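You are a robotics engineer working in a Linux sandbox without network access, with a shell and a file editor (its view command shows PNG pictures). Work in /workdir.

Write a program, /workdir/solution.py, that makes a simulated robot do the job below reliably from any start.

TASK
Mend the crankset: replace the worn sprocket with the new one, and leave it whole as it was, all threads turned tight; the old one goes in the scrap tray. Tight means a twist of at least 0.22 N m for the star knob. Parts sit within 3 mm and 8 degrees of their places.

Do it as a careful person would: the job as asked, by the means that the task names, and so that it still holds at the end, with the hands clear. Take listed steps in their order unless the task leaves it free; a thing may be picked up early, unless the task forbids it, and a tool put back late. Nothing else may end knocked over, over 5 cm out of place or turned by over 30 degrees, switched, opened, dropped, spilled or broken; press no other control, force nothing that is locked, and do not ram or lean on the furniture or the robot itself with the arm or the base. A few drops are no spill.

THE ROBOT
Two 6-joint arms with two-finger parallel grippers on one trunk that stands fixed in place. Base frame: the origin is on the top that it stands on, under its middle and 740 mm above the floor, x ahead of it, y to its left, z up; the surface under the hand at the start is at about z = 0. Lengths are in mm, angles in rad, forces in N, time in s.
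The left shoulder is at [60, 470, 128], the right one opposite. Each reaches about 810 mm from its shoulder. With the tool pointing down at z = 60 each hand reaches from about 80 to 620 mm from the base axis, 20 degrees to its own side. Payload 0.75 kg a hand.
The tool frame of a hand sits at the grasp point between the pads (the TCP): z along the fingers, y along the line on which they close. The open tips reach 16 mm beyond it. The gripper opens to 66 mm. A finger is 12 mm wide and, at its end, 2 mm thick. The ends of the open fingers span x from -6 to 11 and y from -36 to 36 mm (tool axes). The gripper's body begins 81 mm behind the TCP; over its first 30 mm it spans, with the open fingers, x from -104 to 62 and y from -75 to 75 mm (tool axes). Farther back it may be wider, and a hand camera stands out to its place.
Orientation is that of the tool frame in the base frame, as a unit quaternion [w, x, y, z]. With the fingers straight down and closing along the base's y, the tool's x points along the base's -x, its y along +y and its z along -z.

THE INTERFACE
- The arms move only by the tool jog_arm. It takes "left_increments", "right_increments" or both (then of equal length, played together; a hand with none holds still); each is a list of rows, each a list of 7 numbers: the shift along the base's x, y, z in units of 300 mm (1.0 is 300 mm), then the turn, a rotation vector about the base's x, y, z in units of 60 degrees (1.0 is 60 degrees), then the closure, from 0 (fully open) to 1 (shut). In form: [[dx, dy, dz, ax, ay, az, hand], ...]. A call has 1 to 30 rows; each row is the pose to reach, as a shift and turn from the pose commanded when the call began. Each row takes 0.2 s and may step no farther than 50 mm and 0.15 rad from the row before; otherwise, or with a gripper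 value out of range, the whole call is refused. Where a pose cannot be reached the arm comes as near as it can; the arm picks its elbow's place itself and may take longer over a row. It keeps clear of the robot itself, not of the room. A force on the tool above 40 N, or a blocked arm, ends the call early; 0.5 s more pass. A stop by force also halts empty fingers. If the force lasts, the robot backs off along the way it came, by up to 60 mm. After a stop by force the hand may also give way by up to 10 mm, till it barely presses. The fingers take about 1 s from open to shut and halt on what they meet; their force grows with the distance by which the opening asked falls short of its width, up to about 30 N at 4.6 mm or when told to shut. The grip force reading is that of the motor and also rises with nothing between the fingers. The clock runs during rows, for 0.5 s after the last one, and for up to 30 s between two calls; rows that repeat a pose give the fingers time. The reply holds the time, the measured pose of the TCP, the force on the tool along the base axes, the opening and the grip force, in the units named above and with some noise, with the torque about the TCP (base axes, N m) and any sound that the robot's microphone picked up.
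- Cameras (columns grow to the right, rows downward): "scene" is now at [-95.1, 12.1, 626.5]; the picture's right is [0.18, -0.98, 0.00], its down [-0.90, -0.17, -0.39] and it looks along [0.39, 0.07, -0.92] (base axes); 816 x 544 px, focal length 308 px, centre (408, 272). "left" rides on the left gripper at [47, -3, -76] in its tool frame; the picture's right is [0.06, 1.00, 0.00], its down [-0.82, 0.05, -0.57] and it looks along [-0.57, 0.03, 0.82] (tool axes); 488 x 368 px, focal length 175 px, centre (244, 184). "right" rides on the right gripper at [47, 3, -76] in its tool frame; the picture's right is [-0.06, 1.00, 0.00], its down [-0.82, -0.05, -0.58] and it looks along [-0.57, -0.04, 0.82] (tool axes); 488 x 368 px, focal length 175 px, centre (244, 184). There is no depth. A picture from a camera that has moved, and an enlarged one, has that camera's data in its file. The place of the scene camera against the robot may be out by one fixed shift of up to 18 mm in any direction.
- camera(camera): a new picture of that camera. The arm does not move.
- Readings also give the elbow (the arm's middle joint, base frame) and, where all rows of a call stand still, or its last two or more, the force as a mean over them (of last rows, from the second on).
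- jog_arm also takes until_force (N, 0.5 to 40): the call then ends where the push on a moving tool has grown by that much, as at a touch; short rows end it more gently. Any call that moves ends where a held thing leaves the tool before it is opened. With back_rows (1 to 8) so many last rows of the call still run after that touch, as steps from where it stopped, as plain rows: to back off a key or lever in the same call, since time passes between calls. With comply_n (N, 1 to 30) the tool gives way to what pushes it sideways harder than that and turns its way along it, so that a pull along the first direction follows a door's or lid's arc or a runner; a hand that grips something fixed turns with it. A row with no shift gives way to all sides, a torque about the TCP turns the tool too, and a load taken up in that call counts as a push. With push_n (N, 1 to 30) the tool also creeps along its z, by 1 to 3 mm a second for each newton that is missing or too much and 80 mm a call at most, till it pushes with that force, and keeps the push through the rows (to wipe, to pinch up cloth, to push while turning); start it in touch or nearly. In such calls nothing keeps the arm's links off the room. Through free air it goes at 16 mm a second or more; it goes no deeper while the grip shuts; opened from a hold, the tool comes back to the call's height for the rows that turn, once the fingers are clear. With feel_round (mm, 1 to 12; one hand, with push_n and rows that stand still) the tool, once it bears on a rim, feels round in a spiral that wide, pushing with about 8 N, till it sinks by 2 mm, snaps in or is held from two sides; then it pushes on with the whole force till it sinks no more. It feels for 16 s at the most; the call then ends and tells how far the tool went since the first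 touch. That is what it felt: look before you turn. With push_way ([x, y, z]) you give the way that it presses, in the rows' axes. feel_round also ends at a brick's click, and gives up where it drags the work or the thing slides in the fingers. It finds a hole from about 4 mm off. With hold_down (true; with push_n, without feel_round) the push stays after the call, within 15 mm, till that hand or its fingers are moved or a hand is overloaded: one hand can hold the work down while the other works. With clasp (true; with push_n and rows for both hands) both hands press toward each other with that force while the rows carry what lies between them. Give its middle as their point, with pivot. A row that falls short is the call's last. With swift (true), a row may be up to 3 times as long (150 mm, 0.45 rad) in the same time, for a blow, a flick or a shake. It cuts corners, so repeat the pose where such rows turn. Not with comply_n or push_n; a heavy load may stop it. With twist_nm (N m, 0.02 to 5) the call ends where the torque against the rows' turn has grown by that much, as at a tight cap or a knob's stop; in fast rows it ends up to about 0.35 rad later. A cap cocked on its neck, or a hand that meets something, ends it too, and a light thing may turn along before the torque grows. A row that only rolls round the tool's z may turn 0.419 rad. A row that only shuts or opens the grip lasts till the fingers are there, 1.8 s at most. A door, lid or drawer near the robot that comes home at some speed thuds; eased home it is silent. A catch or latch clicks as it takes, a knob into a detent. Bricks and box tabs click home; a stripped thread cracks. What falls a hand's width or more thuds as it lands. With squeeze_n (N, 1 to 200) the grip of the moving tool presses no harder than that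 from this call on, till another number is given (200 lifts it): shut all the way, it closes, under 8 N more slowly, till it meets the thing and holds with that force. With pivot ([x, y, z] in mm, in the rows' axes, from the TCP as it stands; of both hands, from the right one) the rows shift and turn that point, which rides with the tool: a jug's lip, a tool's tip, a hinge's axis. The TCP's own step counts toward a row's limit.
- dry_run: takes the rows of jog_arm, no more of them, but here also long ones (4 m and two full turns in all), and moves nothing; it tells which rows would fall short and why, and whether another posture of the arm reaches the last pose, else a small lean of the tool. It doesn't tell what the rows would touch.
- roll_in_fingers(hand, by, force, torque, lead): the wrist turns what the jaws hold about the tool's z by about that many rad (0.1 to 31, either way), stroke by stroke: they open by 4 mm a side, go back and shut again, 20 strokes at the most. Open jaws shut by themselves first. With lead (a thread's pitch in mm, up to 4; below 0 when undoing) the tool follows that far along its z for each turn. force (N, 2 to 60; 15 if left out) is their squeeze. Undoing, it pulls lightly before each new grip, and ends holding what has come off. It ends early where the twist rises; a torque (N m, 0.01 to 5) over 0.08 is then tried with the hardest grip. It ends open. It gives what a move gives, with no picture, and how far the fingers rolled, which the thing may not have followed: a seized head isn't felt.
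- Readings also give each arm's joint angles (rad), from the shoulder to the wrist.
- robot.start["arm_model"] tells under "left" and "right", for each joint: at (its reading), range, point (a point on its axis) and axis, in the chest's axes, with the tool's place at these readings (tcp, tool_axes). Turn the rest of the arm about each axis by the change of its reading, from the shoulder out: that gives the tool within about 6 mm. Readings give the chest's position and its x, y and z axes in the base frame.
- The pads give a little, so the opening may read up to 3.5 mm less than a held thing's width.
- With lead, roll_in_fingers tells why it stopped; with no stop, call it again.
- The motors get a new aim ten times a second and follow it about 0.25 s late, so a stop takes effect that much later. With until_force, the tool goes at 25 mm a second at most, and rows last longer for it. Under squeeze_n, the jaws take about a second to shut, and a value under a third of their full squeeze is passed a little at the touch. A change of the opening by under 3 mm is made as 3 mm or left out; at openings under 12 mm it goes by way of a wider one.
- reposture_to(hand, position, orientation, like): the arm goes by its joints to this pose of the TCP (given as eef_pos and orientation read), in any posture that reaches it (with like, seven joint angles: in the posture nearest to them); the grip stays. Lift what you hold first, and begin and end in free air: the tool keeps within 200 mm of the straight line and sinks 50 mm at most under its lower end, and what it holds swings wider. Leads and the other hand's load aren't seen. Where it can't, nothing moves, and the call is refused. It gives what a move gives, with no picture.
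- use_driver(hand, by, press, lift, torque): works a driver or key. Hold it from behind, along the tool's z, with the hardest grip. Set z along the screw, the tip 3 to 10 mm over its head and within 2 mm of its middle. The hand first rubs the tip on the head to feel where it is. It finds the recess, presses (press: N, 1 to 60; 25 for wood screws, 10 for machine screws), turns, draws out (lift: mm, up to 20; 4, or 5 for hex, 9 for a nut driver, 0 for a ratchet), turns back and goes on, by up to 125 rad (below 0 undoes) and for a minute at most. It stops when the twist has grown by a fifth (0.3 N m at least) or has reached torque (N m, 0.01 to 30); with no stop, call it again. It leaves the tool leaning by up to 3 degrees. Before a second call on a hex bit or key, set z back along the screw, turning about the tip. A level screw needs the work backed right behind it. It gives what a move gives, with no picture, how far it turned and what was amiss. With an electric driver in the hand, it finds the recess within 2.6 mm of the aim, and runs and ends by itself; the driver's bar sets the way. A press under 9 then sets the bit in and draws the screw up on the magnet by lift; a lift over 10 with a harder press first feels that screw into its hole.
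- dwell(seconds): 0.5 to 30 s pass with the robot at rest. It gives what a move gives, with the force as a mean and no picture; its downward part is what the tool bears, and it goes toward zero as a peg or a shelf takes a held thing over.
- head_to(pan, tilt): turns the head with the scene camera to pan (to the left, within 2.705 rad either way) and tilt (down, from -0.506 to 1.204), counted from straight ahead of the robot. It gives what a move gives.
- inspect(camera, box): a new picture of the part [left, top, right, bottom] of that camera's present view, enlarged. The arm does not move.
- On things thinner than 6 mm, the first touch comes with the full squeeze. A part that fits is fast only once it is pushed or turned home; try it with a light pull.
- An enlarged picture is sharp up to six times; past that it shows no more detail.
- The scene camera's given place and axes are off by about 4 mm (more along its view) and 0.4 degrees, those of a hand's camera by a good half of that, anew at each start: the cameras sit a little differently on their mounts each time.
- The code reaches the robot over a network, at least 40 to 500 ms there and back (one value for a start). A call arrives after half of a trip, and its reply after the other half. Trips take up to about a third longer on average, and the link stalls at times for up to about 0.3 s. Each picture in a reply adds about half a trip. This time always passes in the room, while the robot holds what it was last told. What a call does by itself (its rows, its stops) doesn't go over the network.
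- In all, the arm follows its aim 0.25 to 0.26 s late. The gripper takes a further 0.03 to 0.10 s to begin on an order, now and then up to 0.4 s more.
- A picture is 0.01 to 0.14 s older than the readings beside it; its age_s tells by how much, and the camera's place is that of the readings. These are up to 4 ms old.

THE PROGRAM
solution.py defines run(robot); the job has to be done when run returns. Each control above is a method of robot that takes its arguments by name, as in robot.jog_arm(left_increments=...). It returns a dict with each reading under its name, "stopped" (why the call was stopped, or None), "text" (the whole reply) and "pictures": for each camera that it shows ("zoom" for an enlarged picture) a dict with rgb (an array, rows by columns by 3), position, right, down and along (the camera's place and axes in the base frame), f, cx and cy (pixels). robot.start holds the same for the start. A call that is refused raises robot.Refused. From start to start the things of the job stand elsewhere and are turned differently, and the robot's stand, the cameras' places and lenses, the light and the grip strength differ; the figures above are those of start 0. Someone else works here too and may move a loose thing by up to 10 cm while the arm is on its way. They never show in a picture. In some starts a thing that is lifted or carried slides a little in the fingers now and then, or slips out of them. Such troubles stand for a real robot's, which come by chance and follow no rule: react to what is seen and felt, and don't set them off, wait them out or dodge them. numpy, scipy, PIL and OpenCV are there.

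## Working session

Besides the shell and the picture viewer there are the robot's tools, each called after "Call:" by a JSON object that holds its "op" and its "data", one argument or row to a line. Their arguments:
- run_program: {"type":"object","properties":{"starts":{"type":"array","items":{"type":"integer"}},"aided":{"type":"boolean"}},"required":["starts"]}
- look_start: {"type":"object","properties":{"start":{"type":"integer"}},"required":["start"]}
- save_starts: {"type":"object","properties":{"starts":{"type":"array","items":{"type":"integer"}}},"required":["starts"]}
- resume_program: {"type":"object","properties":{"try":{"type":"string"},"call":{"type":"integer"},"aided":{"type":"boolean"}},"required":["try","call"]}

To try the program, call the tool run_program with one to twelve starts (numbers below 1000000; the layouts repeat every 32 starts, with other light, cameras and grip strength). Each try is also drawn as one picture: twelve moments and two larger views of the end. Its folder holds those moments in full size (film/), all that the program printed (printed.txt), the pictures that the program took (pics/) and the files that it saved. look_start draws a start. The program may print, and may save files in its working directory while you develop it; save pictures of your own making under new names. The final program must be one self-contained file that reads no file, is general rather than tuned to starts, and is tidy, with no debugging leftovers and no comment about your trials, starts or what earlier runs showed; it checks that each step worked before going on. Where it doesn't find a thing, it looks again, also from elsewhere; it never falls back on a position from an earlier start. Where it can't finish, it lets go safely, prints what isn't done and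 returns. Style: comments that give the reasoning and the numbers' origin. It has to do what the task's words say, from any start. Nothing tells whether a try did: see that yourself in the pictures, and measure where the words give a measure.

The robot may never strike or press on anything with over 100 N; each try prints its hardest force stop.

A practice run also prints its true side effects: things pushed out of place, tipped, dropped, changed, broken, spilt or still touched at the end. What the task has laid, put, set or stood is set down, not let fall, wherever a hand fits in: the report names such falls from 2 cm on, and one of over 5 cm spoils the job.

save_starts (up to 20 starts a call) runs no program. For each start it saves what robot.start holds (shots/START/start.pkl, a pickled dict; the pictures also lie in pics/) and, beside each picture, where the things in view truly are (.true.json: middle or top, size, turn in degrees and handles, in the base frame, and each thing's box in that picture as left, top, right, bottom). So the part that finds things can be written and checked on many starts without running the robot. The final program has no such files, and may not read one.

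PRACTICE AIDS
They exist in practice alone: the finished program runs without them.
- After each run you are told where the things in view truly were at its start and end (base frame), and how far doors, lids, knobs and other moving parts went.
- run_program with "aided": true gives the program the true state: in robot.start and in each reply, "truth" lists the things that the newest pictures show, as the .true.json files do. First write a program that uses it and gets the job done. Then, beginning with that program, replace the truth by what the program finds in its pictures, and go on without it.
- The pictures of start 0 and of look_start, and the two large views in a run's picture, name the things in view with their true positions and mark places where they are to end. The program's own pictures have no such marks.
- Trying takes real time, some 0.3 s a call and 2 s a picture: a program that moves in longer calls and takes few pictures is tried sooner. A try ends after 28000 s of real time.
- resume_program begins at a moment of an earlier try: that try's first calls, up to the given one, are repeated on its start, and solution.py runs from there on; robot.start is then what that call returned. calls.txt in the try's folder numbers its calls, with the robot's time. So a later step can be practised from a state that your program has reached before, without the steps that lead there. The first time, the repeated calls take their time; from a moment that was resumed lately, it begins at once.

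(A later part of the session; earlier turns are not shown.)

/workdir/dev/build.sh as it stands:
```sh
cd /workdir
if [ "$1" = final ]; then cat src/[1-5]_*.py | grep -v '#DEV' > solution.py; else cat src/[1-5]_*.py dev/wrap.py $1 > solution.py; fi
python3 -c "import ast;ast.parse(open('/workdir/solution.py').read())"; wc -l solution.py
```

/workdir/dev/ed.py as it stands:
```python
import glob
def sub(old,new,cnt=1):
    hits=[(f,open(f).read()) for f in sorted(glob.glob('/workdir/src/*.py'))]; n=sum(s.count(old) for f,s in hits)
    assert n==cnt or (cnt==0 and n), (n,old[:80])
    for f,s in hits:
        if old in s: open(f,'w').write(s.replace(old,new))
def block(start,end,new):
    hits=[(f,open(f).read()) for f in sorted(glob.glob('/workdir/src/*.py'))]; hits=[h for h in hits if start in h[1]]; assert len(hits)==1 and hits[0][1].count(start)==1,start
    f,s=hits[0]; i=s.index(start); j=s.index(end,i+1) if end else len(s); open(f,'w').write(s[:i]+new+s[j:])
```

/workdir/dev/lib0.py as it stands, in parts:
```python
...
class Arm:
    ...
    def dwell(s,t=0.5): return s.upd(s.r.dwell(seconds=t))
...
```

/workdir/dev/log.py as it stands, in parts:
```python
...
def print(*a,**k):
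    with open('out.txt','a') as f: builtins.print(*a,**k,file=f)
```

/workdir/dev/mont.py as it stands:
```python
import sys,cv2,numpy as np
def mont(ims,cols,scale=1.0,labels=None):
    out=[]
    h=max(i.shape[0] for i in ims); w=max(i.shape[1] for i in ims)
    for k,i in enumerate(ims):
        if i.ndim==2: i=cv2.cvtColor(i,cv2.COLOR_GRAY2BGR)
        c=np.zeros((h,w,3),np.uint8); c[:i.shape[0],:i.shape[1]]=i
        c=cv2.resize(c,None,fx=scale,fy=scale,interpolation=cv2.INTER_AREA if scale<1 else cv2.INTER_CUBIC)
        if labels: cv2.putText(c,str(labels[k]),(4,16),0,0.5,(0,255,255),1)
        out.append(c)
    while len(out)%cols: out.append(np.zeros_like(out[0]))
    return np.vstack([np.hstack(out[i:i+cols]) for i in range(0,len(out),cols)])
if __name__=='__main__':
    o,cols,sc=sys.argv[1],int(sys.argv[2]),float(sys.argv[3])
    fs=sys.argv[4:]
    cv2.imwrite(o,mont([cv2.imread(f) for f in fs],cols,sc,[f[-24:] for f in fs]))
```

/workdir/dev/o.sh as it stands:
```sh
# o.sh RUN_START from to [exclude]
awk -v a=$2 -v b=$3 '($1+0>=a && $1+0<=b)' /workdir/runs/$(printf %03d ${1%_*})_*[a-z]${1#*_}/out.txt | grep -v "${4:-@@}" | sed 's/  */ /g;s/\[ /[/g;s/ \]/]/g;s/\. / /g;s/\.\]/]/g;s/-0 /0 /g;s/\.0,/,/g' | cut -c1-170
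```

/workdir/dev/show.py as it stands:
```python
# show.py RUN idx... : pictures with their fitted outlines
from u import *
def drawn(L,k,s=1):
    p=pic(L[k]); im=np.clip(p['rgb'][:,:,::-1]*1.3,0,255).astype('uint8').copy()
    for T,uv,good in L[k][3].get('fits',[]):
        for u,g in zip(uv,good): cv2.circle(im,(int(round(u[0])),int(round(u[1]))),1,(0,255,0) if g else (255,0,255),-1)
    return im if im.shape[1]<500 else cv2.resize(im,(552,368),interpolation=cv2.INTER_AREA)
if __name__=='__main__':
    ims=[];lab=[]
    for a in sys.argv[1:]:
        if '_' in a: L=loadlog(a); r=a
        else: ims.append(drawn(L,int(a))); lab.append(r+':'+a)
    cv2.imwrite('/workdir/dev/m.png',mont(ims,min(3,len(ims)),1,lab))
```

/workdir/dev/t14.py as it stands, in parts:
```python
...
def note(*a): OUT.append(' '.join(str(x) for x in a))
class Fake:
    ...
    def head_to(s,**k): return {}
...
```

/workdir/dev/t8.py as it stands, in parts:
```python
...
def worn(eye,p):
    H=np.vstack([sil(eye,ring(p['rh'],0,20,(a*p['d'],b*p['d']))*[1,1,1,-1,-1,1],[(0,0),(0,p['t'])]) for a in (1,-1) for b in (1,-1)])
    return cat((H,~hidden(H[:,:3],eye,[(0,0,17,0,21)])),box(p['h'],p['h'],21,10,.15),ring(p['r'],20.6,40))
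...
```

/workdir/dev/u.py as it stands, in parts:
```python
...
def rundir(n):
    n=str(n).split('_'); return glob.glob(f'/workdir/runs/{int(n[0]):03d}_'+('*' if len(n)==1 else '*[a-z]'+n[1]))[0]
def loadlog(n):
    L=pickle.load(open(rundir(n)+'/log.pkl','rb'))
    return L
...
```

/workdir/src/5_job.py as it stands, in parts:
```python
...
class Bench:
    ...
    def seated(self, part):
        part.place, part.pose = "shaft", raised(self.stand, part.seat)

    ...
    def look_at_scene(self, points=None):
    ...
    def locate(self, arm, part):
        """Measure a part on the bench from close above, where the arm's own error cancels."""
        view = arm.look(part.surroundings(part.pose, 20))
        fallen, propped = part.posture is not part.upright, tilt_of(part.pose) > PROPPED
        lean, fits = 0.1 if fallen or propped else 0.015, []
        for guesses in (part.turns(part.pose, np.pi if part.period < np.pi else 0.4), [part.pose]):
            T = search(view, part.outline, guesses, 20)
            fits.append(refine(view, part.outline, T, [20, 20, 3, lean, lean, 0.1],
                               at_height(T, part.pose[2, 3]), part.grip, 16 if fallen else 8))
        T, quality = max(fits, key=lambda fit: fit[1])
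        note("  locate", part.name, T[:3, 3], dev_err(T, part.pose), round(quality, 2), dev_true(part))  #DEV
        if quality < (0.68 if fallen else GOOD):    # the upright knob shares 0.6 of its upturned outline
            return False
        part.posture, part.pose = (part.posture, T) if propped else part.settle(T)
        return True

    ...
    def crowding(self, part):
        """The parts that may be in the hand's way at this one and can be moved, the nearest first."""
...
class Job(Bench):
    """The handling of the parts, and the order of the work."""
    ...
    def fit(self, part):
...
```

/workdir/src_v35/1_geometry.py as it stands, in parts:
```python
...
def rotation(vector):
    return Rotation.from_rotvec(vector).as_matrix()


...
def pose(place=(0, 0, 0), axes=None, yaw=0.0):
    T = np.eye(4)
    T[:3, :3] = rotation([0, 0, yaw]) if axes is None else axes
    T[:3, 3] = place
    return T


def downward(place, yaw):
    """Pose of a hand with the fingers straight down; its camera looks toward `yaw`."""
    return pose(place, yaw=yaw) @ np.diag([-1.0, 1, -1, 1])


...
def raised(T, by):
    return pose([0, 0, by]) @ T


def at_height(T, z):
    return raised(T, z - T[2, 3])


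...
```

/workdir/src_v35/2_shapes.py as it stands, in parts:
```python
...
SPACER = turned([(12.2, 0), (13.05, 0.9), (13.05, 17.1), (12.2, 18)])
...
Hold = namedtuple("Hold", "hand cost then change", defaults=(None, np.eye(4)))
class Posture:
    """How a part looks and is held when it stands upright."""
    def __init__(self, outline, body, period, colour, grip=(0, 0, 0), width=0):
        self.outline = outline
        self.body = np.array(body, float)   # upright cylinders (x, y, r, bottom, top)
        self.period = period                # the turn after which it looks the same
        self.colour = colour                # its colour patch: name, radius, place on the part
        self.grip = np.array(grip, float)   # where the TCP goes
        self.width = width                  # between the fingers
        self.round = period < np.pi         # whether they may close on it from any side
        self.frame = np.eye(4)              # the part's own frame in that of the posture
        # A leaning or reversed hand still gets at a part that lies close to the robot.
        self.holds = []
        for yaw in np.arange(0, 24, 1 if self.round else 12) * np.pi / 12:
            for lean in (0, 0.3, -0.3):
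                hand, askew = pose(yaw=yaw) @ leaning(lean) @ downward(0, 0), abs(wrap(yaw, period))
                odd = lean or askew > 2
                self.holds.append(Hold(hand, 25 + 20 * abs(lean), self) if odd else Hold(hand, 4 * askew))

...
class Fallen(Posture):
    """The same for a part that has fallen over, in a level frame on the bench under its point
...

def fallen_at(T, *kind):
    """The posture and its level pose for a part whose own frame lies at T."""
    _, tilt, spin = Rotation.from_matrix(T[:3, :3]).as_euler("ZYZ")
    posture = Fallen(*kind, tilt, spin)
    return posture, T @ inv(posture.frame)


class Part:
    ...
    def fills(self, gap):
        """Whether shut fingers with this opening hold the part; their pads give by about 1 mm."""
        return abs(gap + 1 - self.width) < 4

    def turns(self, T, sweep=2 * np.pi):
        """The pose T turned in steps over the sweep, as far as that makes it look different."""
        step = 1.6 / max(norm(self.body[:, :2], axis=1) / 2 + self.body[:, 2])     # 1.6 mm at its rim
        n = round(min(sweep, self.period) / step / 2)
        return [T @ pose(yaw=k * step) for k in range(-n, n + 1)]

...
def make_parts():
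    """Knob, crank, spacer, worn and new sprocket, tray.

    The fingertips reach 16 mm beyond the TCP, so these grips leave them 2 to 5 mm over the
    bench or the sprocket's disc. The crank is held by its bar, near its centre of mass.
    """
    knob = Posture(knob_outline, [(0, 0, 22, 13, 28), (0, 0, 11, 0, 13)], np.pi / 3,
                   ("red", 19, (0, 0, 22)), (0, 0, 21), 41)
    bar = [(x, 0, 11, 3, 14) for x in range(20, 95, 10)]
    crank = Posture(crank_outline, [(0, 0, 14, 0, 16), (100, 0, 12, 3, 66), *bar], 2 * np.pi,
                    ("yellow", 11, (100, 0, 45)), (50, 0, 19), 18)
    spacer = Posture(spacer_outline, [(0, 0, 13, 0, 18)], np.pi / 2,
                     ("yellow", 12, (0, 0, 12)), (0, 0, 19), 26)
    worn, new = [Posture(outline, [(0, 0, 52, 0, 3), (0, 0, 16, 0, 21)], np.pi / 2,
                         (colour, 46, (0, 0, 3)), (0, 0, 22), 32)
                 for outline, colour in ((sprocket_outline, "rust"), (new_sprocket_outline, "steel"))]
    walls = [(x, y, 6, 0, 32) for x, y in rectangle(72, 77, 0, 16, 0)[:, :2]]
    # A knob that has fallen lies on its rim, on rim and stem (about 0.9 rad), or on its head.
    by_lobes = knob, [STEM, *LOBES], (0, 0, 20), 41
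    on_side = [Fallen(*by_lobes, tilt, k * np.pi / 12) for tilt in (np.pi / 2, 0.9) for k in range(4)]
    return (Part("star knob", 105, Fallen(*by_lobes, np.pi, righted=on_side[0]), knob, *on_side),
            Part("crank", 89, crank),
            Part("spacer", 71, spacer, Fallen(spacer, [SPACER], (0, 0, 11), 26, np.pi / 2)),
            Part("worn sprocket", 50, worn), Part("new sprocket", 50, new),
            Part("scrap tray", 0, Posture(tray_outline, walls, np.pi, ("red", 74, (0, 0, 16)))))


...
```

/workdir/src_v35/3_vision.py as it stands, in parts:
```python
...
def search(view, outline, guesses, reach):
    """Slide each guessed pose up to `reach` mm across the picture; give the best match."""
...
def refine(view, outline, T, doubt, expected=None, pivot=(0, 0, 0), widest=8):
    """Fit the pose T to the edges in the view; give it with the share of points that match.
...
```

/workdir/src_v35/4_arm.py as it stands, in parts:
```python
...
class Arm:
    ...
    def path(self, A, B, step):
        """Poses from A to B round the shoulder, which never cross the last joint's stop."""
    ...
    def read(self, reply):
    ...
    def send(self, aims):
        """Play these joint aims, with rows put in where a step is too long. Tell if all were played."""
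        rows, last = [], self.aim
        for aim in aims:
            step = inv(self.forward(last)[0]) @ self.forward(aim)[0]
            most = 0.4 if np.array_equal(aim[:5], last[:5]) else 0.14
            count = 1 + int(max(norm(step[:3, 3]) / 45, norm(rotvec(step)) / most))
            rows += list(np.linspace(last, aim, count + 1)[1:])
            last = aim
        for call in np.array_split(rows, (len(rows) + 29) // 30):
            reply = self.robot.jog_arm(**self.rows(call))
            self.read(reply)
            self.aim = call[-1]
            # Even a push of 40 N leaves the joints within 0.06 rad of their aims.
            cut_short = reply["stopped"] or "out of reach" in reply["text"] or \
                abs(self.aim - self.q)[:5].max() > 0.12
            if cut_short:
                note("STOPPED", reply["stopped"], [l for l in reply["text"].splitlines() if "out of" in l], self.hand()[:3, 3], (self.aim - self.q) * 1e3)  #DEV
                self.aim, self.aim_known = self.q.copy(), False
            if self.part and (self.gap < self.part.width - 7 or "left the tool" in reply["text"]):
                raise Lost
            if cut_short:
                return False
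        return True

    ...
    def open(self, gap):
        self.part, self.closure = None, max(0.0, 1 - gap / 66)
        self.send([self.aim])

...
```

Call:
{"op": "run_program", "data": {
  "starts": [0,2,4,8,10,14,21,24,25,30],
  "aided": true
}}

```text
start 0: the program ran to its end; ended at 782 s after 427 calls; force stops 0; side effects: none; picture: runs/036_start0/film.png
truly, at the start (base frame, mm): new sprocket middle [19.0, -202.0, 11.0], turned -49.0 degrees; shaft spacer middle [150.0, -140.0, 80.0], turned -90.0 degrees; crank arm middle [102.0, -140.0, 122.0], turned -180.0 degrees; star knob middle [150.0, -140.0, 119.0], turned -90.0 degrees; worn sprocket middle [150.0, -140.0, 61.0], turned -90.0 degrees; scrap tray top [130.0, 260.0, 4.0], turned -90.0 degrees; sealed grease tub middle [520.0, -420.0, 30.0], turned -103.0 degrees; scrap tray middle [130.0, 260.0, 16.0], turned -90.0 degrees
truly, at the end (base frame, mm): 
The new sprocket is on, the star knob is tight and the worn one is in the tray.
calls 428 time 781.6 cpu 45

start 2: the program ran to its end; ended at 755 s after 473 calls; force stops 0; side effects: none; picture: runs/036_start2/film.png
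truly, at the start (base frame, mm): new sprocket middle [154.0, 80.0, 11.0], turned -145.0 degrees; shaft spacer middle [50.0, 240.0, 80.0], turned 90.0 degrees; crank arm middle [98.0, 240.0, 122.0], turned 0.0 degrees; star knob middle [50.0, 240.0, 119.0], turned 90.0 degrees; worn sprocket middle [50.0, 240.0, 61.0], turned 90.0 degrees; scrap tray top [70.0, -160.0, 4.0], turned 90.0 degrees
truly, at the end (base frame, mm): new sprocket middle [203.0, 322.0, 11.0], turned -60.0 degrees; shaft spacer middle [70.0, 57.0, 13.0], turned -173.0 degrees; crank arm middle [-49.0, 154.0, 32.0], turned -59.0 degrees; star knob middle [213.0, 178.0, 14.0], turned 129.0 degrees; worn sprocket middle [50.0, 240.0, 61.0], turned 90.0 degrees; scrap tray top [70.0, -160.0, 4.0], turned 90.0 degrees
Stopped: the spacer could not be picked up. Not done: remove the spacer; remove the worn sprocket; fit the new sprocket; fit the spacer; fit the crank; scrap the worn sprocket.
calls 474 time 707.5 cpu 106

start 4: the program ran to its end; ended at 765 s after 335 calls; force stops 0; side effects: none; picture: runs/036_start4/film.png
truly, at the start (base frame, mm): new sprocket middle [165.0, 46.0, 11.0], turned -145.0 degrees; shaft spacer middle [100.0, 190.0, 80.0], turned 90.0 degrees; crank arm middle [148.0, 190.0, 122.0], turned 0.0 degrees; star knob middle [100.0, 190.0, 119.0], turned 90.0 degrees; worn sprocket middle [100.0, 190.0, 61.0], turned 90.0 degrees; scrap tray top [120.0, -210.0, 4.0], turned 90.0 degrees; scrap tray middle [120.0, -210.0, 16.0], turned 90.0 degrees
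truly, at the end (base frame, mm): new sprocket middle [116.0, 155.0, 57.0], turned -162.0 degrees; shaft spacer middle [-44.0, 133.0, 9.0], turned 120.0 degrees; crank arm middle [-26.0, 200.0, 32.0], turned -59.0 degrees; star knob middle [213.0, 290.0, 14.0], turned 163.0 degrees; worn sprocket middle [254.0, -45.0, 11.0], turned 90.0 degrees; scrap tray top [120.0, -210.0, 4.0], turned 90.0 degrees; scrap tray middle [120.0, -210.0, 16.0], turned 90.0 degrees
Stopped: the new sprocket was not found lying where it can be taken. Not done: fit the new sprocket; fit the spacer; fit the crank; scrap the worn sprocket.
calls 336 time 764.8 cpu 167

start 8: the program ran to its end; ended at 593 s after 347 calls; force stops 0; side effects: none; picture: runs/036_start8/film.png
truly, at the start (base frame, mm): new sprocket middle [149.0, -34.0, 11.0], turned -82.0 degrees; shaft spacer middle [150.0, -240.0, 80.0], turned -90.0 degrees; crank arm middle [102.0, -240.0, 122.0], turned -180.0 degrees; star knob middle [150.0, -240.0, 119.0], turned -90.0 degrees; worn sprocket middle [150.0, -240.0, 61.0], turned -90.0 degrees; scrap tray top [130.0, 160.0, 4.0], turned -90.0 degrees
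truly, at the end (base frame, mm): new sprocket middle [311.0, -268.0, 11.0], turned 0.0 degrees; shaft spacer middle [241.0, -44.0, 13.0], turned -180.0 degrees; crank arm middle [293.0, -386.0, 32.0], turned 150.0 degrees; star knob middle [31.0, -151.0, 14.0], turned -91.0 degrees; worn sprocket middle [150.0, -240.0, 61.0], turned -90.0 degrees; scrap tray top [130.0, 160.0, 4.0], turned -90.0 degrees; sealed grease tub middle [520.0, -520.0, 30.0], turned -103.0 degrees
Stopped: the spacer could not be picked up. Not done: remove the spacer; remove the worn sprocket; fit the new sprocket; fit the spacer; fit the crank; scrap the worn sprocket.
calls 348 time 525.0 cpu 68

start 10: the program ran to its end; ended at 724 s after 384 calls; force stops 0; side effects: cd worn was dropped, not set down; picture: runs/036_start10/film.png
truly, at the start (base frame, mm): new sprocket middle [159.0, 72.0, 11.0], turned 16.0 degrees; shaft spacer middle [50.0, 240.0, 80.0], turned 90.0 degrees; crank arm middle [98.0, 240.0, 122.0], turned 0.0 degrees; star knob middle [50.0, 240.0, 119.0], turned 90.0 degrees; worn sprocket middle [50.0, 240.0, 61.0], turned 90.0 degrees; scrap tray top [70.0, -160.0, 4.0], turned 90.0 degrees
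truly, at the end (base frame, mm): new sprocket middle [159.0, 72.0, 11.0], turned 16.0 degrees; shaft spacer middle [66.0, 127.0, 9.0], turned 8.0 degrees; crank arm middle [-48.0, 155.0, 32.0], turned -30.0 degrees; star knob middle [-90.0, 287.0, 14.0], turned 103.0 degrees; worn sprocket middle [100.0, 96.0, 30.0], turned 89.0 degrees; scrap tray top [70.0, -160.0, 4.0], turned 90.0 degrees
Stopped: the worn sprocket could not be picked up. Not done: remove the worn sprocket; fit the new sprocket; fit the spacer; fit the crank; scrap the worn sprocket.
calls 385 time 723.6 cpu 63

start 14: the program ran to its end; ended at 426 s after 266 calls; force stops 0; side effects: none; picture: runs/036_start14/film.png
truly, at the start (base frame, mm): new sprocket middle [133.0, 122.0, 11.0], turned -93.0 degrees; shaft spacer middle [0.0, 240.0, 80.0], turned 90.0 degrees; crank arm middle [48.0, 240.0, 122.0], turned 0.0 degrees; star knob middle [0.0, 240.0, 119.0], turned 90.0 degrees; worn sprocket middle [0.0, 240.0, 61.0], turned 90.0 degrees; scrap tray top [20.0, -160.0, 4.0], turned 90.0 degrees
truly, at the end (base frame, mm): new sprocket middle [133.0, 122.0, 11.0], turned -93.0 degrees; shaft spacer middle [-38.0, 68.0, 13.0], turned 138.0 degrees; crank arm middle [-114.0, 288.0, 32.0], turned 91.0 degrees; star knob middle [-109.0, 152.0, 14.0], turned 90.0 degrees; worn sprocket middle [0.0, 240.0, 61.0], turned 90.0 degrees; scrap tray top [20.0, -160.0, 4.0], turned 90.0 degrees
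Stopped: the spacer could not be picked up. Not done: remove the spacer; remove the worn sprocket; fit the new sprocket; fit the spacer; fit the crank; scrap the worn sprocket.
calls 267 time 386.0 cpu 41

start 21: the program ran to its end; ended at 1318 s after 787 calls; force stops 0; side effects: none; picture: runs/036_start21/film.png
truly, at the start (base frame, mm): new sprocket middle [14.0, -177.0, 11.0], turned -138.0 degrees; shaft spacer middle [150.0, -140.0, 80.0], turned -90.0 degrees; crank arm middle [102.0, -140.0, 122.0], turned -180.0 degrees; star knob middle [150.0, -140.0, 119.0], turned -90.0 degrees; worn sprocket middle [150.0, -140.0, 61.0], turned -90.0 degrees; scrap tray top [130.0, 260.0, 4.0], turned -90.0 degrees; sealed grease tub middle [520.0, -420.0, 30.0], turned -103.0 degrees
truly, at the end (base frame, mm): new sprocket middle [150.0, -140.0, 61.0], turned -89.0 degrees; shaft spacer middle [150.0, -140.0, 80.0], turned -180.0 degrees; crank arm middle [100.0, -139.0, 119.0], turned -180.0 degrees; star knob middle [286.0, -363.0, 14.0], turned -78.0 degrees; worn sprocket middle [128.0, 262.0, 15.0], turned -74.0 degrees; scrap tray top [130.0, 260.0, 4.0], turned -90.0 degrees; sealed grease tub middle [520.0, -420.0, 30.0], turned -103.0 degrees; scrap tray middle [130.0, 260.0, 16.0], turned -90.0 degrees
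The new sprocket is on, the star knob is tight and the worn one is in the tray.
calls 788 time 1317.7 cpu 85

start 24: the program ran to its end; ended at 937 s after 543 calls; force stops 0; side effects: none; picture: runs/036_start24/film.png
truly, at the start (base frame, mm): new sprocket middle [121.0, 117.0, 11.0], turned -93.0 degrees; shaft spacer middle [0.0, 240.0, 80.0], turned 90.0 degrees; crank arm middle [48.0, 240.0, 122.0], turned 0.0 degrees; star knob middle [0.0, 240.0, 119.0], turned 90.0 degrees; worn sprocket middle [0.0, 240.0, 61.0], turned 90.0 degrees; scrap tray top [20.0, -160.0, 4.0], turned 90.0 degrees
truly, at the end (base frame, mm): new sprocket middle [0.0, 240.0, 61.0], turned 90.0 degrees; shaft spacer middle [0.0, 240.0, 80.0], turned 92.0 degrees; crank arm middle [50.0, 240.0, 119.0], turned 0.0 degrees; star knob middle [-96.0, 304.0, 14.0], turned 154.0 degrees; worn sprocket middle [18.0, -160.0, 15.0], turned 91.0 degrees; scrap tray top [20.0, -160.0, 4.0], turned 90.0 degrees
The new sprocket is on, the star knob is tight and the worn one is in the tray.
calls 544 time 937.2 cpu 38

start 25: the program ran to its end; ended at 894 s after 472 calls; force stops 0; side effects: none; picture: runs/036_start25/film.png
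truly, at the start (base frame, mm): new sprocket middle [138.0, 18.0, 11.0], turned 79.0 degrees; shaft spacer middle [0.0, 190.0, 80.0], turned 90.0 degrees; crank arm middle [48.0, 190.0, 122.0], turned 0.0 degrees; star knob middle [0.0, 190.0, 119.0], turned 90.0 degrees; worn sprocket middle [0.0, 190.0, 61.0], turned 90.0 degrees; scrap tray top [20.0, -210.0, 4.0], turned 90.0 degrees
truly, at the end (base frame, mm): new sprocket middle [0.0, 190.0, 61.0], turned 90.0 degrees; shaft spacer middle [0.0, 190.0, 80.0], turned -1.0 degrees; crank arm middle [50.0, 190.0, 119.0], turned 0.0 degrees; star knob middle [115.0, 114.0, 14.0], turned 97.0 degrees; worn sprocket middle [18.0, -212.0, 15.0], turned -90.0 degrees; scrap tray top [20.0, -210.0, 4.0], turned 90.0 degrees
The new sprocket is on, the star knob is tight and the worn one is in the tray.
calls 473 time 894.1 cpu 33

start 30: the program ran to its end; ended at 883 s after 438 calls; force stops 0; side effects: none; picture: runs/036_start30/film.png
truly, at the start (base frame, mm): new sprocket middle [-1.0, -170.0, 11.0], turned 96.0 degrees; shaft spacer middle [150.0, -240.0, 80.0], turned -90.0 degrees; crank arm middle [102.0, -240.0, 122.0], turned -180.0 degrees; star knob middle [150.0, -240.0, 119.0], turned -90.0 degrees; worn sprocket middle [150.0, -240.0, 61.0], turned -90.0 degrees; scrap tray top [130.0, 160.0, 4.0], turned -90.0 degrees; sealed grease tub middle [520.0, -520.0, 30.0], turned -103.0 degrees; leaflet middle [371.0, 2.0, 133.0], turned -106.0 degrees
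truly, at the end (base frame, mm): new sprocket middle [150.0, -240.0, 61.0], turned 90.0 degrees; shaft spacer middle [150.0, -240.0, 80.0], turned -90.0 degrees; crank arm middle [100.0, -240.0, 119.0], turned 180.0 degrees; star knob middle [349.0, -372.0, 14.0], turned -62.0 degrees; worn sprocket middle [131.0, 160.0, 15.0], turned -89.0 degrees; scrap tray top [130.0, 160.0, 4.0], turned -90.0 degrees; sealed grease tub middle [520.0, -520.0, 30.0], turned -103.0 degrees
The new sprocket is on, the star knob is tight and the worn one is in the tray.
calls 439 time 882.5 cpu 38
```

```bash
cd /workdir && for s in 2 4 8 10 14; do echo "## $s"; bash dev/o.sh 36_$s 180 10000 "reach\|lower\|travel\|spot \|sighting\|aim\|stand\|STOPPED\|SOUND\|calib\|seat" | cut -c1-125 | awk '/INJECT/{p=1} p' | grep -v "^[^0-9]" | (head -14); done; grep -c INJECT runs/036_*/out.txt | tr '\n' ' '
```

```text
## 2
194 INJECT spacer [76.4 97.1 105.2]
195 LOST spacer [75.8 97.2 124.3]
208 == remove spacer
209 CRAMPED spacer crank
209 == shift crank
212 grasp 0 0 room 14.0
215 locate crank [-76.4 160 -1.9] [0.4 0.8 -0.3 0.1 -0.1 -0.1] 0.76 T[-40, 138, 32.0],-30,1
220 shut crank 17.2 [-1 -3 7]
224 LOST crank [103.9 177.4 93.6]
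235 shaft crank [-0.1 0.5 -3.5 2.4 1.4 1] 0.43 T[65, 105, 15.0],-2,88
239 == shift crank
242 CRAMPED crank new sprocket
242 == shift new sprocket
245 grasp 0 1 room 9.0
## 4
204 INJECT spacer [-50.8 131.4 23.6]
205 LOST spacer [-52.2 131.3 43.1]
215 == remove spacer
215 == remove worn sprocket
228 shut worn sprocket 31.3 [0 1 4]
231 grip worn sprocket [0.6 0.3 0.1 0.3 -0.1 0.1] [-0.5 0.3 23.2] 0.87 31.3 T[255, -42, 31.0],91,1
241 locate worn sprocket [246.1 -48.7 -3] [-0.1 -0.3 -3 0.3 -1.4 -0.1] 0.84 T[254, -45, 11.0],90,0
241 == fit new sprocket
243 grasp 0 0 room 38.0
245 locate new sprocket [158.5 42.6 -2.4] [-2.6 0.9 -1.5 0.1 -0.3 -0.2] 0.92 T[165, 46, 11.0],-145,0
254 shut new sprocket 31.3 [0 3 2]
256 INJECT new sprocket [92.3 184.6 141.4]
257 LOST new sprocket [91.9 184.6 162.9]
267 shaft new sprocket [-1.5 -1 39 -0.9 0.9 -18] 0.29 T[116, 155, 57.0],-162,64
## 8
194 INJECT spacer [155.7 -145.8 124.2]
195 LOST spacer [155.3 -144.9 145.5]
207 == remove spacer
208 CRAMPED spacer new sprocket
208 == shift new sprocket
211 grasp 0 0 room 31.0
214 locate new sprocket [145.7 -28.3 1.6] [0.5 2.9 2.1 -0.1 0.1 0.2] 0.86 T[149, -34, 11.0],-82,0
219 shut new sprocket 31.3 [1 5 11]
223 INJECT new sprocket [145.4 -107.5 131.1]
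224 LOST new sprocket [146 -107.4 153]
237 == shift new sprocket
240 grasp 0 0 room 34.0
243 locate new sprocket [143.8 -32.2 1.6] [0.9 2.2 1.6 -0.1 0.2 0.1] 0.84 T[146, -37, 11.0],-82,0
258 shut new sprocket 31.3 [-1 2 2]
## 10
212 INJECT spacer [73.6 95.9 13.3]
213 LOST spacer [76.2 95 28.8]
226 == remove spacer
230 grasp 0 0 room 7.0
234 locate spacer [60.3 125.1 0.2] [-3.6 -0.1 0.2 0 -0.5 -0.1] 0.89 T[54, 125, 9.0],-10,180
246 shut spacer 24.6 [-1 2 1]
250 INJECT spacer [84.8 135.3 25.9]
251 LOST spacer [85.6 136 44.5]
264 == remove spacer
264 == remove worn sprocket
276 shut worn sprocket 31.2 [0 8 -0]
278 INJECT worn sprocket [154.8 34.3 126.3]
279 LOST worn sprocket [155.9 34.3 150.6]
289 == remove worn sprocket
## 14
206 INJECT spacer [39.3 116.5 127.7]
207 LOST spacer [39.5 115.1 146.8]
220 == remove spacer
221 grasp ODD NONE 0 0
222 grasp ODD NONE 0 0
224 grasp ODD NONE 0 0
225 grasp ODD NONE 0 0
227 grasp ODD NONE 0 0
228 grasp ODD NONE 0 0
233 grasp ODD NONE 0 0
234 grasp ODD NONE 0 0
239 grasp ODD NONE 0 0
240 grasp ODD NONE 0 0
242 grasp ODD NONE 0 0
runs/036_start0/out.txt:2 runs/036_start10/out.txt:3 runs/036_start14/out.txt:1 runs/036_start2/out.txt:2 runs/036_start21/out.txt:5 runs/036_start24/out.txt:4 runs/036_start25/out.txt:1 runs/036_start30/out.txt:4 runs/036_start4/out.txt:2 runs/036_start8/out.txt:2 
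```

```bash
cd /workdir/dev && python3 - <<'EOF'
from u import *
from show import drawn
ims=[];lab=[]
for s,key in ((2,'spot spacer'),(4,'spot new'),(8,'spot spacer'),(10,'spot worn'),(14,'spot spacer'),(10,'locate worn')):
    L=loadlog(f'36_{s}'); ls=[l for l in open(rundir(f'36_{s}')+'/out.txt') if key in l and int(l.split()[0])>190 and 'for' not in l]
    l=max(ls,key=lambda l:float(l.split()[-1])) if 'spot' in key else ls[0]; print(s,' '.join(l.split()))
    ims.append(drawn(L,int(l.split()[0]))); lab.append(f'{s}:{l.split()[0]}')
cv2.imwrite('m.png',mont(ims,3,1,lab))
EOF
```

```text
2 208 spot spacer 90 [77.7 53.1 -3.8] -81.0 0.85
4 334 spot new sprocket 23 [ 233.1 -627.5 -0.2] -93.0 0.54
8 290 spot spacer 90 [237.2 -42.1 -3.3] -92.0 0.78
10 345 spot worn sprocket 0 [112.5 98.3 13.7] 0.0 0.96
14 242 spot spacer 90 [-25.3 66.2 -5.2] 47.0 0.87
10 296 locate worn sprocket [100.5 100. 5.1] [-12.9 1.3 5.1 0. 0.5 -1.4] 0.36 T[100.0, 96.0, 30.0],89.0,2
```

View /workdir/dev/m.png

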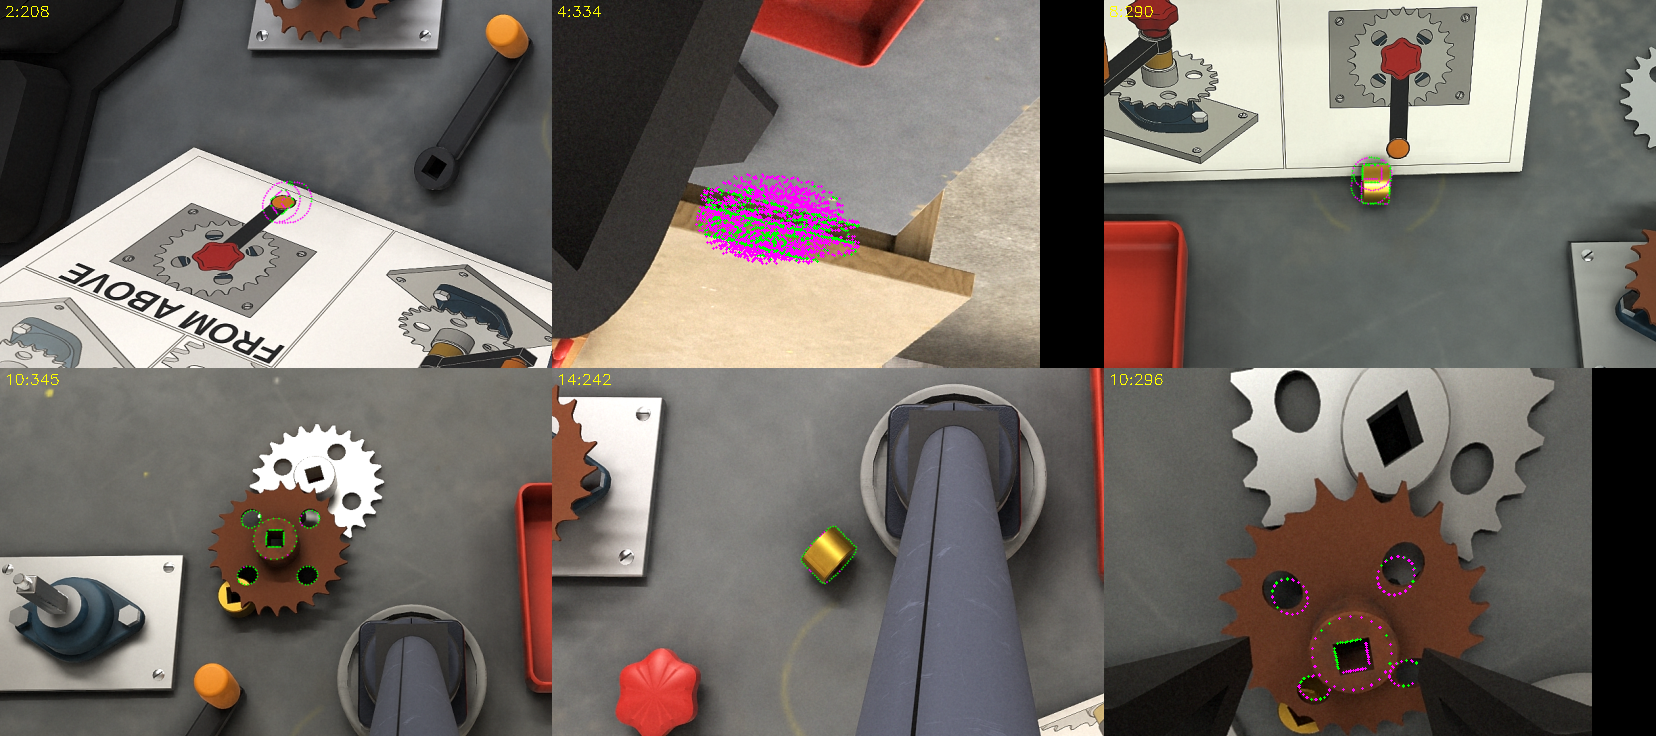

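```bash
cd /workdir && cat > /tmp/e.py <<'EOF'
import sys; sys.path.insert(0,'/workdir/dev')
from ed import *
sub("""        self.width = width                  # between the fingers
""", """        self.width = self.least = width     # between the fingers, at the most and at the least
""")
sub("""        return abs(gap + 1 - self.width) < 4
""", """        return self.least - 4 < gap + 1 < self.width + 4
""")
sub("self.gap < self.part.width - 7", "self.gap < self.part.least - 7")
sub("""def fallen_at(T, *kind):
""", """class Rolled(Fallen):
    \"\"\"The spacer on its side. If it has rolled up against something, it is first moved by its
    end faces, with the hand leaning away from that.\"\"\"

    settle = Posture.settle

    def __init__(self, upright):
        super().__init__(upright, [SPACER], (0, 0, 11), 26, np.pi / 2)
        self.least = 18
        for yaw, lean in product((np.pi / 2, -np.pi / 2), (0, 0.35, -0.35, 0.7, -0.7)):
            roll = pose(axes=rotation([lean, 0, 0]))
            self.holds.append(Hold(roll @ downward((-2, 0, 7), yaw), 20 + 20 * abs(lean), self,
                                   pose(self.grip) @ roll @ pose(-self.grip)))


def fallen_at(T, *kind):
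""")
sub("Fallen(spacer, [SPACER], (0, 0, 11), 26, np.pi / 2))", "Rolled(spacer))")
sub("""            for lean in (0, 0.3, -0.3):
""", """            for lean in (0, 0.3, -0.3, 0.55, -0.55):
""")
sub("""        for guesses in (part.turns(part.pose, np.pi if part.period < np.pi else 0.4), [part.pose]):
            T = search(view, part.outline, guesses, 20)
            fits.append(refine(view, part.outline, T, [20, 20, 3, lean, lean, 0.1],
                               at_height(T, part.pose[2, 3]), part.grip, 16 if fallen else 8))
""", """        turns = part.turns(part.pose, np.pi if part.period < np.pi else 0.4)
        on_others = [[raised(part.pose, 18)]] if self.crowding(part, -20) else []
        for guesses in (turns, [part.pose], *on_others):
            T = search(view, part.outline, guesses, 20)
            fits.append(refine(view, part.outline, T, [20, 20, 3, lean, lean, 0.1],
                               at_height(T, guesses[0][2, 3]), part.grip, 16 if fallen else 8))
""")
EOF
python3 /tmp/e.py; sed -n 60,148p src/3_vision.py
```

```text
        corner = np.round(np.clip((low + high - size) / 2, 0, self.size - size))
        return [int(c) for c in np.r_[corner, corner + size]]

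    def nearest_edges(self, pixels, normals, reach):
        """For each point the best edge within `reach` pixels along its normal, and its contrast."""
        steps = np.arange(-reach - 1, reach + 1.01, 0.5)
        across = pixels[:, None] + steps[:, None] * normals[:, None]
        along = normals[:, None, ::-1] * [-1, 1]
        profile = sum(self.colours(across + k * along) for k in (-1.5, 0, 1.5)) / 3
        slope = norm(profile[:, 2:] - profile[:, :-2], axis=2)
        before, here, after, steps = slope[:, :-2], slope[:, 1:-1], slope[:, 2:], steps[2:-2]
        peak = (here >= before) & (here >= after) & (here > 0.12)   # weaker ones are grain
        best = np.arange(len(pixels)), (peak * np.sqrt(here) * np.exp(-(steps / reach) ** 2)).argmax(1)
        between = 0.25 * (after - before) / np.maximum(2 * here - before - after, 1e-6)
        shift = (steps + peak * between)[best]
        return pixels + shift[:, None] * normals, (peak * here)[best]


def search(view, outline, guesses, reach):
    """Slide each guessed pose up to `reach` mm across the picture; give the best match."""
    camera = view.pose[:3, 3]
    depth = max((guesses[0][:3, 3] - camera) @ view.pose[:3, 2], 30)
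    span = int(min(reach * view.focal / depth, 100)) + 2
    gx, gy = cv2.Sobel(view.image, -1, 1, 0) / 8, cv2.Sobel(view.image, -1, 0, 1) / 8
    strength = []                           # of the edges in each of eight directions
    for a in np.arange(8) * np.pi / 8:
        c, s = np.float32(np.cos(a)), np.float32(np.sin(a))
        edge = np.clip(norm(gx * c + gy * s, axis=2) - 0.7 * norm(gy * c - gx * s, axis=2), 0, 0.5)
        edge = cv2.GaussianBlur(cv2.dilate(edge, np.ones((3, 3))), (0, 0), 1.5)
        strength.append(np.pad(edge * view.open, span))
    best_score, best = 0, guesses[0]
    for guess in guesses:
        for scale in (1, 0.95, 1.05):
            T = pose((scale - 1) * (guess[:3, 3] - camera)) @ guess
            points, pixels, normals = view.project(outline, T)
            directions = np.round(np.arctan2(normals[:, 1], normals[:, 0]) * 8 / np.pi) % 8
            score = np.zeros((2 * span + 1, 2 * span + 1), np.float32)
            for (x, y), k in zip(np.round(pixels).astype(int), directions.astype(int)):
                score += strength[k][y:y + 2 * span + 1, x:x + 2 * span + 1]
            _, top, _, where = cv2.minMaxLoc(score)
            if top > best_score:
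                depth = (apply(T, points).mean(0) - camera) @ view.pose[:3, 2]
                shift = (np.array(where) - span) * depth / view.focal
                best_score, best = top, pose(view.pose[:3, :2] @ shift) @ T
    return best


def refine(view, outline, T, doubt, expected=None, pivot=(0, 0, 0), widest=8):
    """Fit the pose T to the edges in the view; give it with the share of points that match.

    `doubt` says how far the shifts along and turns about the thing's own axes, at its point
    `pivot`, are likely to differ from `expected`. That settles what a picture leaves open.
    Edges are first sought `widest` pixels off, then ever nearer.
    """
    expected = T if expected is None else expected
    stiffness = np.diag(1 / np.square(doubt))
    to_pivot = pose(pivot)

    def misses(trial):
        return ((found - view.pixels(apply(trial, points))) * normals).sum(1)
    for reach in [r for r in (24, 16, 12, 10, 8, 6, 4, 3, 2, 2) if r <= widest]:
        points, pixels, normals = view.project(outline, T)
        if len(points) < 20:
            return T, 0.0
        found, contrast = view.nearest_edges(pixels, normals, reach)
        for _ in range(4):                  # Gauss-Newton steps, in which stray edges count for little
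            miss = misses(T)
            J = np.column_stack([(miss - misses(T @ pose(0.01 * e))) / 0.01 for e in np.eye(3)])
            J = np.hstack([J, np.cross(points - pivot, J)])
            weight = np.minimum(contrast / 0.4, 1) / (1 + (miss / (0.3 * reach)) ** 2) ** 2
            weight /= (0.5 * reach) ** 2
            back = inv(T @ to_pivot) @ expected @ to_pivot
            step = np.linalg.solve(J.T @ (J * weight[:, None]) + stiffness,
                                   J.T @ (weight * miss) + stiffness @ np.r_[back[:3, 3], rotvec(back)])
            T = T @ to_pivot @ pose(step[:3], rotation(step[3:])) @ inv(to_pivot)
    dev_fit([(view, points)], T, (contrast > 0) & (abs(misses(T)) < 1))  #DEV
    return T, np.mean((contrast > 0) & (abs(misses(T)) < 1))


def fit_propped(view, sprocket, near):
    """Fit a sprocket that has one edge up on something; on the tray's rim it leans by 0.35 rad."""
    fits = []
    for tilt, way in product((0.15, 0.33), np.arange(8) * np.pi / 4):
        guess = level(near, 52 * np.sin(tilt)) @ pose(yaw=way) @ leaning(tilt)
        T = search(view, sprocket.outline, sprocket.turns(guess), 20)
        expected = at_height(T, guess[2, 3])
        fits.append(refine(view, sprocket.outline, T, [20, 20, 4, 0.1, 0.1, 0.1], expected))
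    return max(fits, key=lambda fit: fit[1])
```

```bash
cd /workdir && cat > /tmp/e.py <<'EOF'
import sys; sys.path.insert(0,'/workdir/dev')
from ed import *
block("""        on_others = [[raised""", """        note("  locate", part.name, T""", """        for guesses in (turns, [part.pose], [raised(part.pose, 18)]):   # the last lies on other parts
            T = search(view, part.outline, guesses, 20)
            fits.append(refine(view, part.outline, T, [20, 20, 3, lean, lean, 0.1],
                               at_height(T, guesses[0][2, 3]), part.grip, 16 if fallen else 8))
            T, quality = max(fits, key=lambda fit: fit[1])
            if len(fits) > 1 and quality > 0.7:
                break
""")
EOF
python3 /tmp/e.py; cat > dev/x_resume.py <<'EOF'

# ---- go on from a half-done state (development only)
def find_crankset(self):
    self.robot.head_to(pan=0, tilt=1.2); self.look_at_scene()
    on = [(p, t) for p in self.parts for n, t in TRUTH.items() if p.name in n and t['centre'][2] > 55 and t['tilt'] < 8]
    x, y, _ = on[-1][1]['centre']; self.stand = pose([x, y, 0], yaw=0 if y > 0 else np.pi)
    for p, _ in on: self.seated(p)
    self.steps = [(self.shift, self.worn)] * (self.worn.place == 'bench') + [(self.shift, self.spacer)]
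Job.find_crankset = find_crankset
EOF
bash dev/build.sh dev/x_resume.py; for s in 2 8 10 14; do tail -1 runs/036_start$s/calls.txt | cut -c1-80; done
```

```text
2058 solution.py
473 755.2 s inspect
347 592.8 s inspect
384 723.6 s jog_arm
266 426.1 s inspect
```

Call:
{"op": "resume_program", "data": {
  "try": "036_start14",
  "call": 220,
  "aided": true
}}

```text
start 14: the program ran to its end; ended at 389 s after 0 calls; force stops 0; side effects: none; picture: runs/037_start14/film.png
truly, at the start (base frame, mm): new sprocket middle [133.0, 122.0, 11.0], turned -93.0 degrees; shaft spacer middle [0.0, 240.0, 80.0], turned 90.0 degrees; crank arm middle [48.0, 240.0, 122.0], turned 0.0 degrees; star knob middle [0.0, 240.0, 119.0], turned 90.0 degrees; worn sprocket middle [0.0, 240.0, 61.0], turned 90.0 degrees; scrap tray top [20.0, -160.0, 4.0], turned 90.0 degrees
truly, at the end (base frame, mm): new sprocket middle [133.0, 122.0, 11.0], turned -93.0 degrees; shaft spacer middle [-38.0, 68.0, 13.0], turned 138.0 degrees; crank arm middle [-114.0, 288.0, 32.0], turned 91.0 degrees; star knob middle [-109.0, 152.0, 14.0], turned 90.0 degrees; worn sprocket middle [0.0, 240.0, 61.0], turned 90.0 degrees; scrap tray top [20.0, -160.0, 4.0], turned 90.0 degrees
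olution.py", line 1544, in __init__
    super().__init__(robot)
    ~~~~~~~~~~~~~~~~^^^^^^^
  File "solution.py", line 1122, in __init__
    self.arms = [Arm(robot, side) for side in ("left", "right")]
                 ~~~^^^^^^^^^^^^^
  File "solution.py", line 723, in __init__
    self.wide = View(robot.start["pictures"][side])
                     ~~~~~~~~~~~~~~~~~~~~~~~^^^^^^
KeyError: 'left'

calls 1 time 388.7 cpu 0
```

Call:
{"op": "resume_program", "data": {
  "try": "036_start2",
  "call": 208,
  "aided": true
}}

```text
start 2: the program ran to its end; ended at 347 s after 0 calls; force stops 0; side effects: none; picture: runs/038_start2/film.png
truly, at the start (base frame, mm): new sprocket middle [154.0, 80.0, 11.0], turned -145.0 degrees; shaft spacer middle [50.0, 240.0, 80.0], turned 90.0 degrees; crank arm middle [98.0, 240.0, 122.0], turned 0.0 degrees; star knob middle [50.0, 240.0, 119.0], turned 90.0 degrees; worn sprocket middle [50.0, 240.0, 61.0], turned 90.0 degrees; scrap tray top [70.0, -160.0, 4.0], turned 90.0 degrees
truly, at the end (base frame, mm): new sprocket middle [154.0, 80.0, 11.0], turned -145.0 degrees; shaft spacer middle [70.0, 57.0, 13.0], turned -173.0 degrees; crank arm middle [-40.0, 138.0, 32.0], turned -30.0 degrees; star knob middle [213.0, 178.0, 14.0], turned 129.0 degrees; worn sprocket middle [50.0, 240.0, 61.0], turned 90.0 degrees; scrap tray top [70.0, -160.0, 4.0], turned 90.0 degrees
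olution.py", line 1544, in __init__
    super().__init__(robot)
    ~~~~~~~~~~~~~~~~^^^^^^^
  File "solution.py", line 1122, in __init__
    self.arms = [Arm(robot, side) for side in ("left", "right")]
                 ~~~^^^^^^^^^^^^^
  File "solution.py", line 723, in __init__
    self.wide = View(robot.start["pictures"][side])
                     ~~~~~~~~~~~~~~~~~~~~~~~^^^^^^
KeyError: 'left'

calls 1 time 346.9 cpu 0
```

Call:
{"op": "resume_program", "data": {
  "try": "036_start8",
  "call": 207,
  "aided": true
}}

```text
start 8: the program ran to its end; ended at 394 s after 0 calls; force stops 0; side effects: none; picture: runs/039_start8/film.png
truly, at the start (base frame, mm): new sprocket middle [149.0, -34.0, 11.0], turned -82.0 degrees; shaft spacer middle [150.0, -240.0, 80.0], turned -90.0 degrees; crank arm middle [102.0, -240.0, 122.0], turned -180.0 degrees; star knob middle [150.0, -240.0, 119.0], turned -90.0 degrees; worn sprocket middle [150.0, -240.0, 61.0], turned -90.0 degrees; scrap tray top [130.0, 160.0, 4.0], turned -90.0 degrees
truly, at the end (base frame, mm): new sprocket middle [149.0, -34.0, 11.0], turned -82.0 degrees; shaft spacer middle [241.0, -44.0, 13.0], turned -180.0 degrees; crank arm middle [293.0, -386.0, 32.0], turned 150.0 degrees; star knob middle [31.0, -151.0, 14.0], turned -91.0 degrees; worn sprocket middle [150.0, -240.0, 61.0], turned -90.0 degrees; scrap tray top [130.0, 160.0, 4.0], turned -90.0 degrees; sealed grease tub middle [520.0, -520.0, 30.0], turned -103.0 degrees
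olution.py", line 1544, in __init__
    super().__init__(robot)
    ~~~~~~~~~~~~~~~~^^^^^^^
  File "solution.py", line 1122, in __init__
    self.arms = [Arm(robot, side) for side in ("left", "right")]
                 ~~~^^^^^^^^^^^^^
  File "solution.py", line 723, in __init__
    self.wide = View(robot.start["pictures"][side])
                     ~~~~~~~~~~~~~~~~~~~~~~~^^^^^^
KeyError: 'left'

calls 1 time 393.3 cpu 0
```

Call:
{"op": "resume_program", "data": {
  "try": "036_start10",
  "call": 289,
  "aided": true
}}

```text
start 10: the program ran to its end; ended at 526 s after 0 calls; force stops 0; side effects: cd worn was dropped, not set down; picture: runs/040_start10/film.png
truly, at the start (base frame, mm): new sprocket middle [159.0, 72.0, 11.0], turned 16.0 degrees; shaft spacer middle [50.0, 240.0, 80.0], turned 90.0 degrees; crank arm middle [98.0, 240.0, 122.0], turned 0.0 degrees; star knob middle [50.0, 240.0, 119.0], turned 90.0 degrees; worn sprocket middle [50.0, 240.0, 61.0], turned 90.0 degrees; scrap tray top [70.0, -160.0, 4.0], turned 90.0 degrees
truly, at the end (base frame, mm): new sprocket middle [159.0, 72.0, 11.0], turned 16.0 degrees; shaft spacer middle [66.0, 127.0, 9.0], turned 8.0 degrees; crank arm middle [-48.0, 155.0, 32.0], turned -30.0 degrees; star knob middle [-90.0, 287.0, 14.0], turned 103.0 degrees; worn sprocket middle [100.0, 96.0, 30.0], turned 89.0 degrees; scrap tray top [70.0, -160.0, 4.0], turned 90.0 degrees
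olution.py", line 1544, in __init__
    super().__init__(robot)
    ~~~~~~~~~~~~~~~~^^^^^^^
  File "solution.py", line 1122, in __init__
    self.arms = [Arm(robot, side) for side in ("left", "right")]
                 ~~~^^^^^^^^^^^^^
  File "solution.py", line 723, in __init__
    self.wide = View(robot.start["pictures"][side])
                     ~~~~~~~~~~~~~~~~~~~~~~~^^^^^^
KeyError: 'left'

calls 1 time 525.6 cpu 0
```

```bash
cd /workdir/dev && cat > mkresume.py <<'EOF'
# mkresume.py RUN:call ... -> x_res.py
from u import *
import base64
S={}
for a in sys.argv[1:]:
    r,c=a.split(':'); L=loadlog(r); s=dict(L[0][2]); s.pop('truth',None)
    s={k:(v.tolist() if isinstance(v,np.ndarray) else v) for k,v in s.items()}
    s['pictures']={k:{a:(b.tolist() if isinstance(b,np.ndarray) else b) for a,b in p.items() if a!='rgb'} for k,p in s['pictures'].items()}
    t=float([l for l in open(rundir(r)+'/calls.txt') if l.split()[0]==c][0].split()[1]); S[t]=s
open('x_res.py','w').write(open('x_resume.py').read()+f'''
import base64
STARTS = pickle.loads(base64.b64decode({base64.b64encode(pickle.dumps(S))!r}))
init0 = Job.__init__
def init(self, robot):
    now = robot.dwell(seconds=0.5)
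    robot.start = STARTS[min(STARTS, key=lambda t: abs(t + 1 - now['time_s']))]
    for p in robot.start['pictures'].values(): p['rgb'] = np.full((368, 488, 3), 99, np.uint8)
    init0(self, robot)
    for arm in self.arms: arm.read(now); arm.aim = arm.q.copy()
Job.__init__ = init
''')
EOF
python3 mkresume.py 36_14:220 36_2:208 36_8:207 36_10:289; cd ..; bash dev/build.sh dev/x_res.py
```

```text
2069 solution.py
```

Call:
{"op": "resume_program", "data": {
  "try": "036_start14",
  "call": 220,
  "aided": true
}}

```text
start 14: the program ran to its end; ended at 515 s after 97 calls; force stops 0; side effects: none; picture: runs/041_start14/film.png
truly, at the start (base frame, mm): new sprocket middle [133.0, 122.0, 11.0], turned -93.0 degrees; shaft spacer middle [0.0, 240.0, 80.0], turned 90.0 degrees; crank arm middle [48.0, 240.0, 122.0], turned 0.0 degrees; star knob middle [0.0, 240.0, 119.0], turned 90.0 degrees; worn sprocket middle [0.0, 240.0, 61.0], turned 90.0 degrees; scrap tray top [20.0, -160.0, 4.0], turned 90.0 degrees
truly, at the end (base frame, mm): new sprocket middle [133.0, 122.0, 11.0], turned -93.0 degrees; shaft spacer middle [-38.0, 68.0, 13.0], turned 138.0 degrees; crank arm middle [-114.0, 288.0, 32.0], turned 91.0 degrees; star knob middle [-109.0, 152.0, 14.0], turned 90.0 degrees; worn sprocket middle [0.0, 240.0, 61.0], turned 90.0 degrees; scrap tray top [20.0, -160.0, 4.0], turned 90.0 degrees
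Stopped: the spacer could not be picked up. Not done: shift the spacer.
calls 98 time 496.7 cpu 45
```

Call:
{"op": "resume_program", "data": {
  "try": "036_start2",
  "call": 208,
  "aided": true
}}

```text
start 2: the program ran to its end; ended at 620 s after 155 calls; force stops 0; side effects: none; picture: runs/042_start2/film.png
truly, at the start (base frame, mm): new sprocket middle [154.0, 80.0, 11.0], turned -145.0 degrees; shaft spacer middle [50.0, 240.0, 80.0], turned 90.0 degrees; crank arm middle [98.0, 240.0, 122.0], turned 0.0 degrees; star knob middle [50.0, 240.0, 119.0], turned 90.0 degrees; worn sprocket middle [50.0, 240.0, 61.0], turned 90.0 degrees; scrap tray top [70.0, -160.0, 4.0], turned 90.0 degrees
truly, at the end (base frame, mm): new sprocket middle [154.0, 80.0, 11.0], turned -145.0 degrees; shaft spacer middle [74.0, 97.0, 9.0], turned -89.0 degrees; crank arm middle [-40.0, 138.0, 32.0], turned -30.0 degrees; star knob middle [213.0, 178.0, 14.0], turned 129.0 degrees; worn sprocket middle [50.0, 240.0, 61.0], turned 90.0 degrees; scrap tray top [70.0, -160.0, 4.0], turned 90.0 degrees
The new sprocket is on, the star knob is tight and the worn one is in the tray.
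calls 156 time 620.2 cpu 29
```

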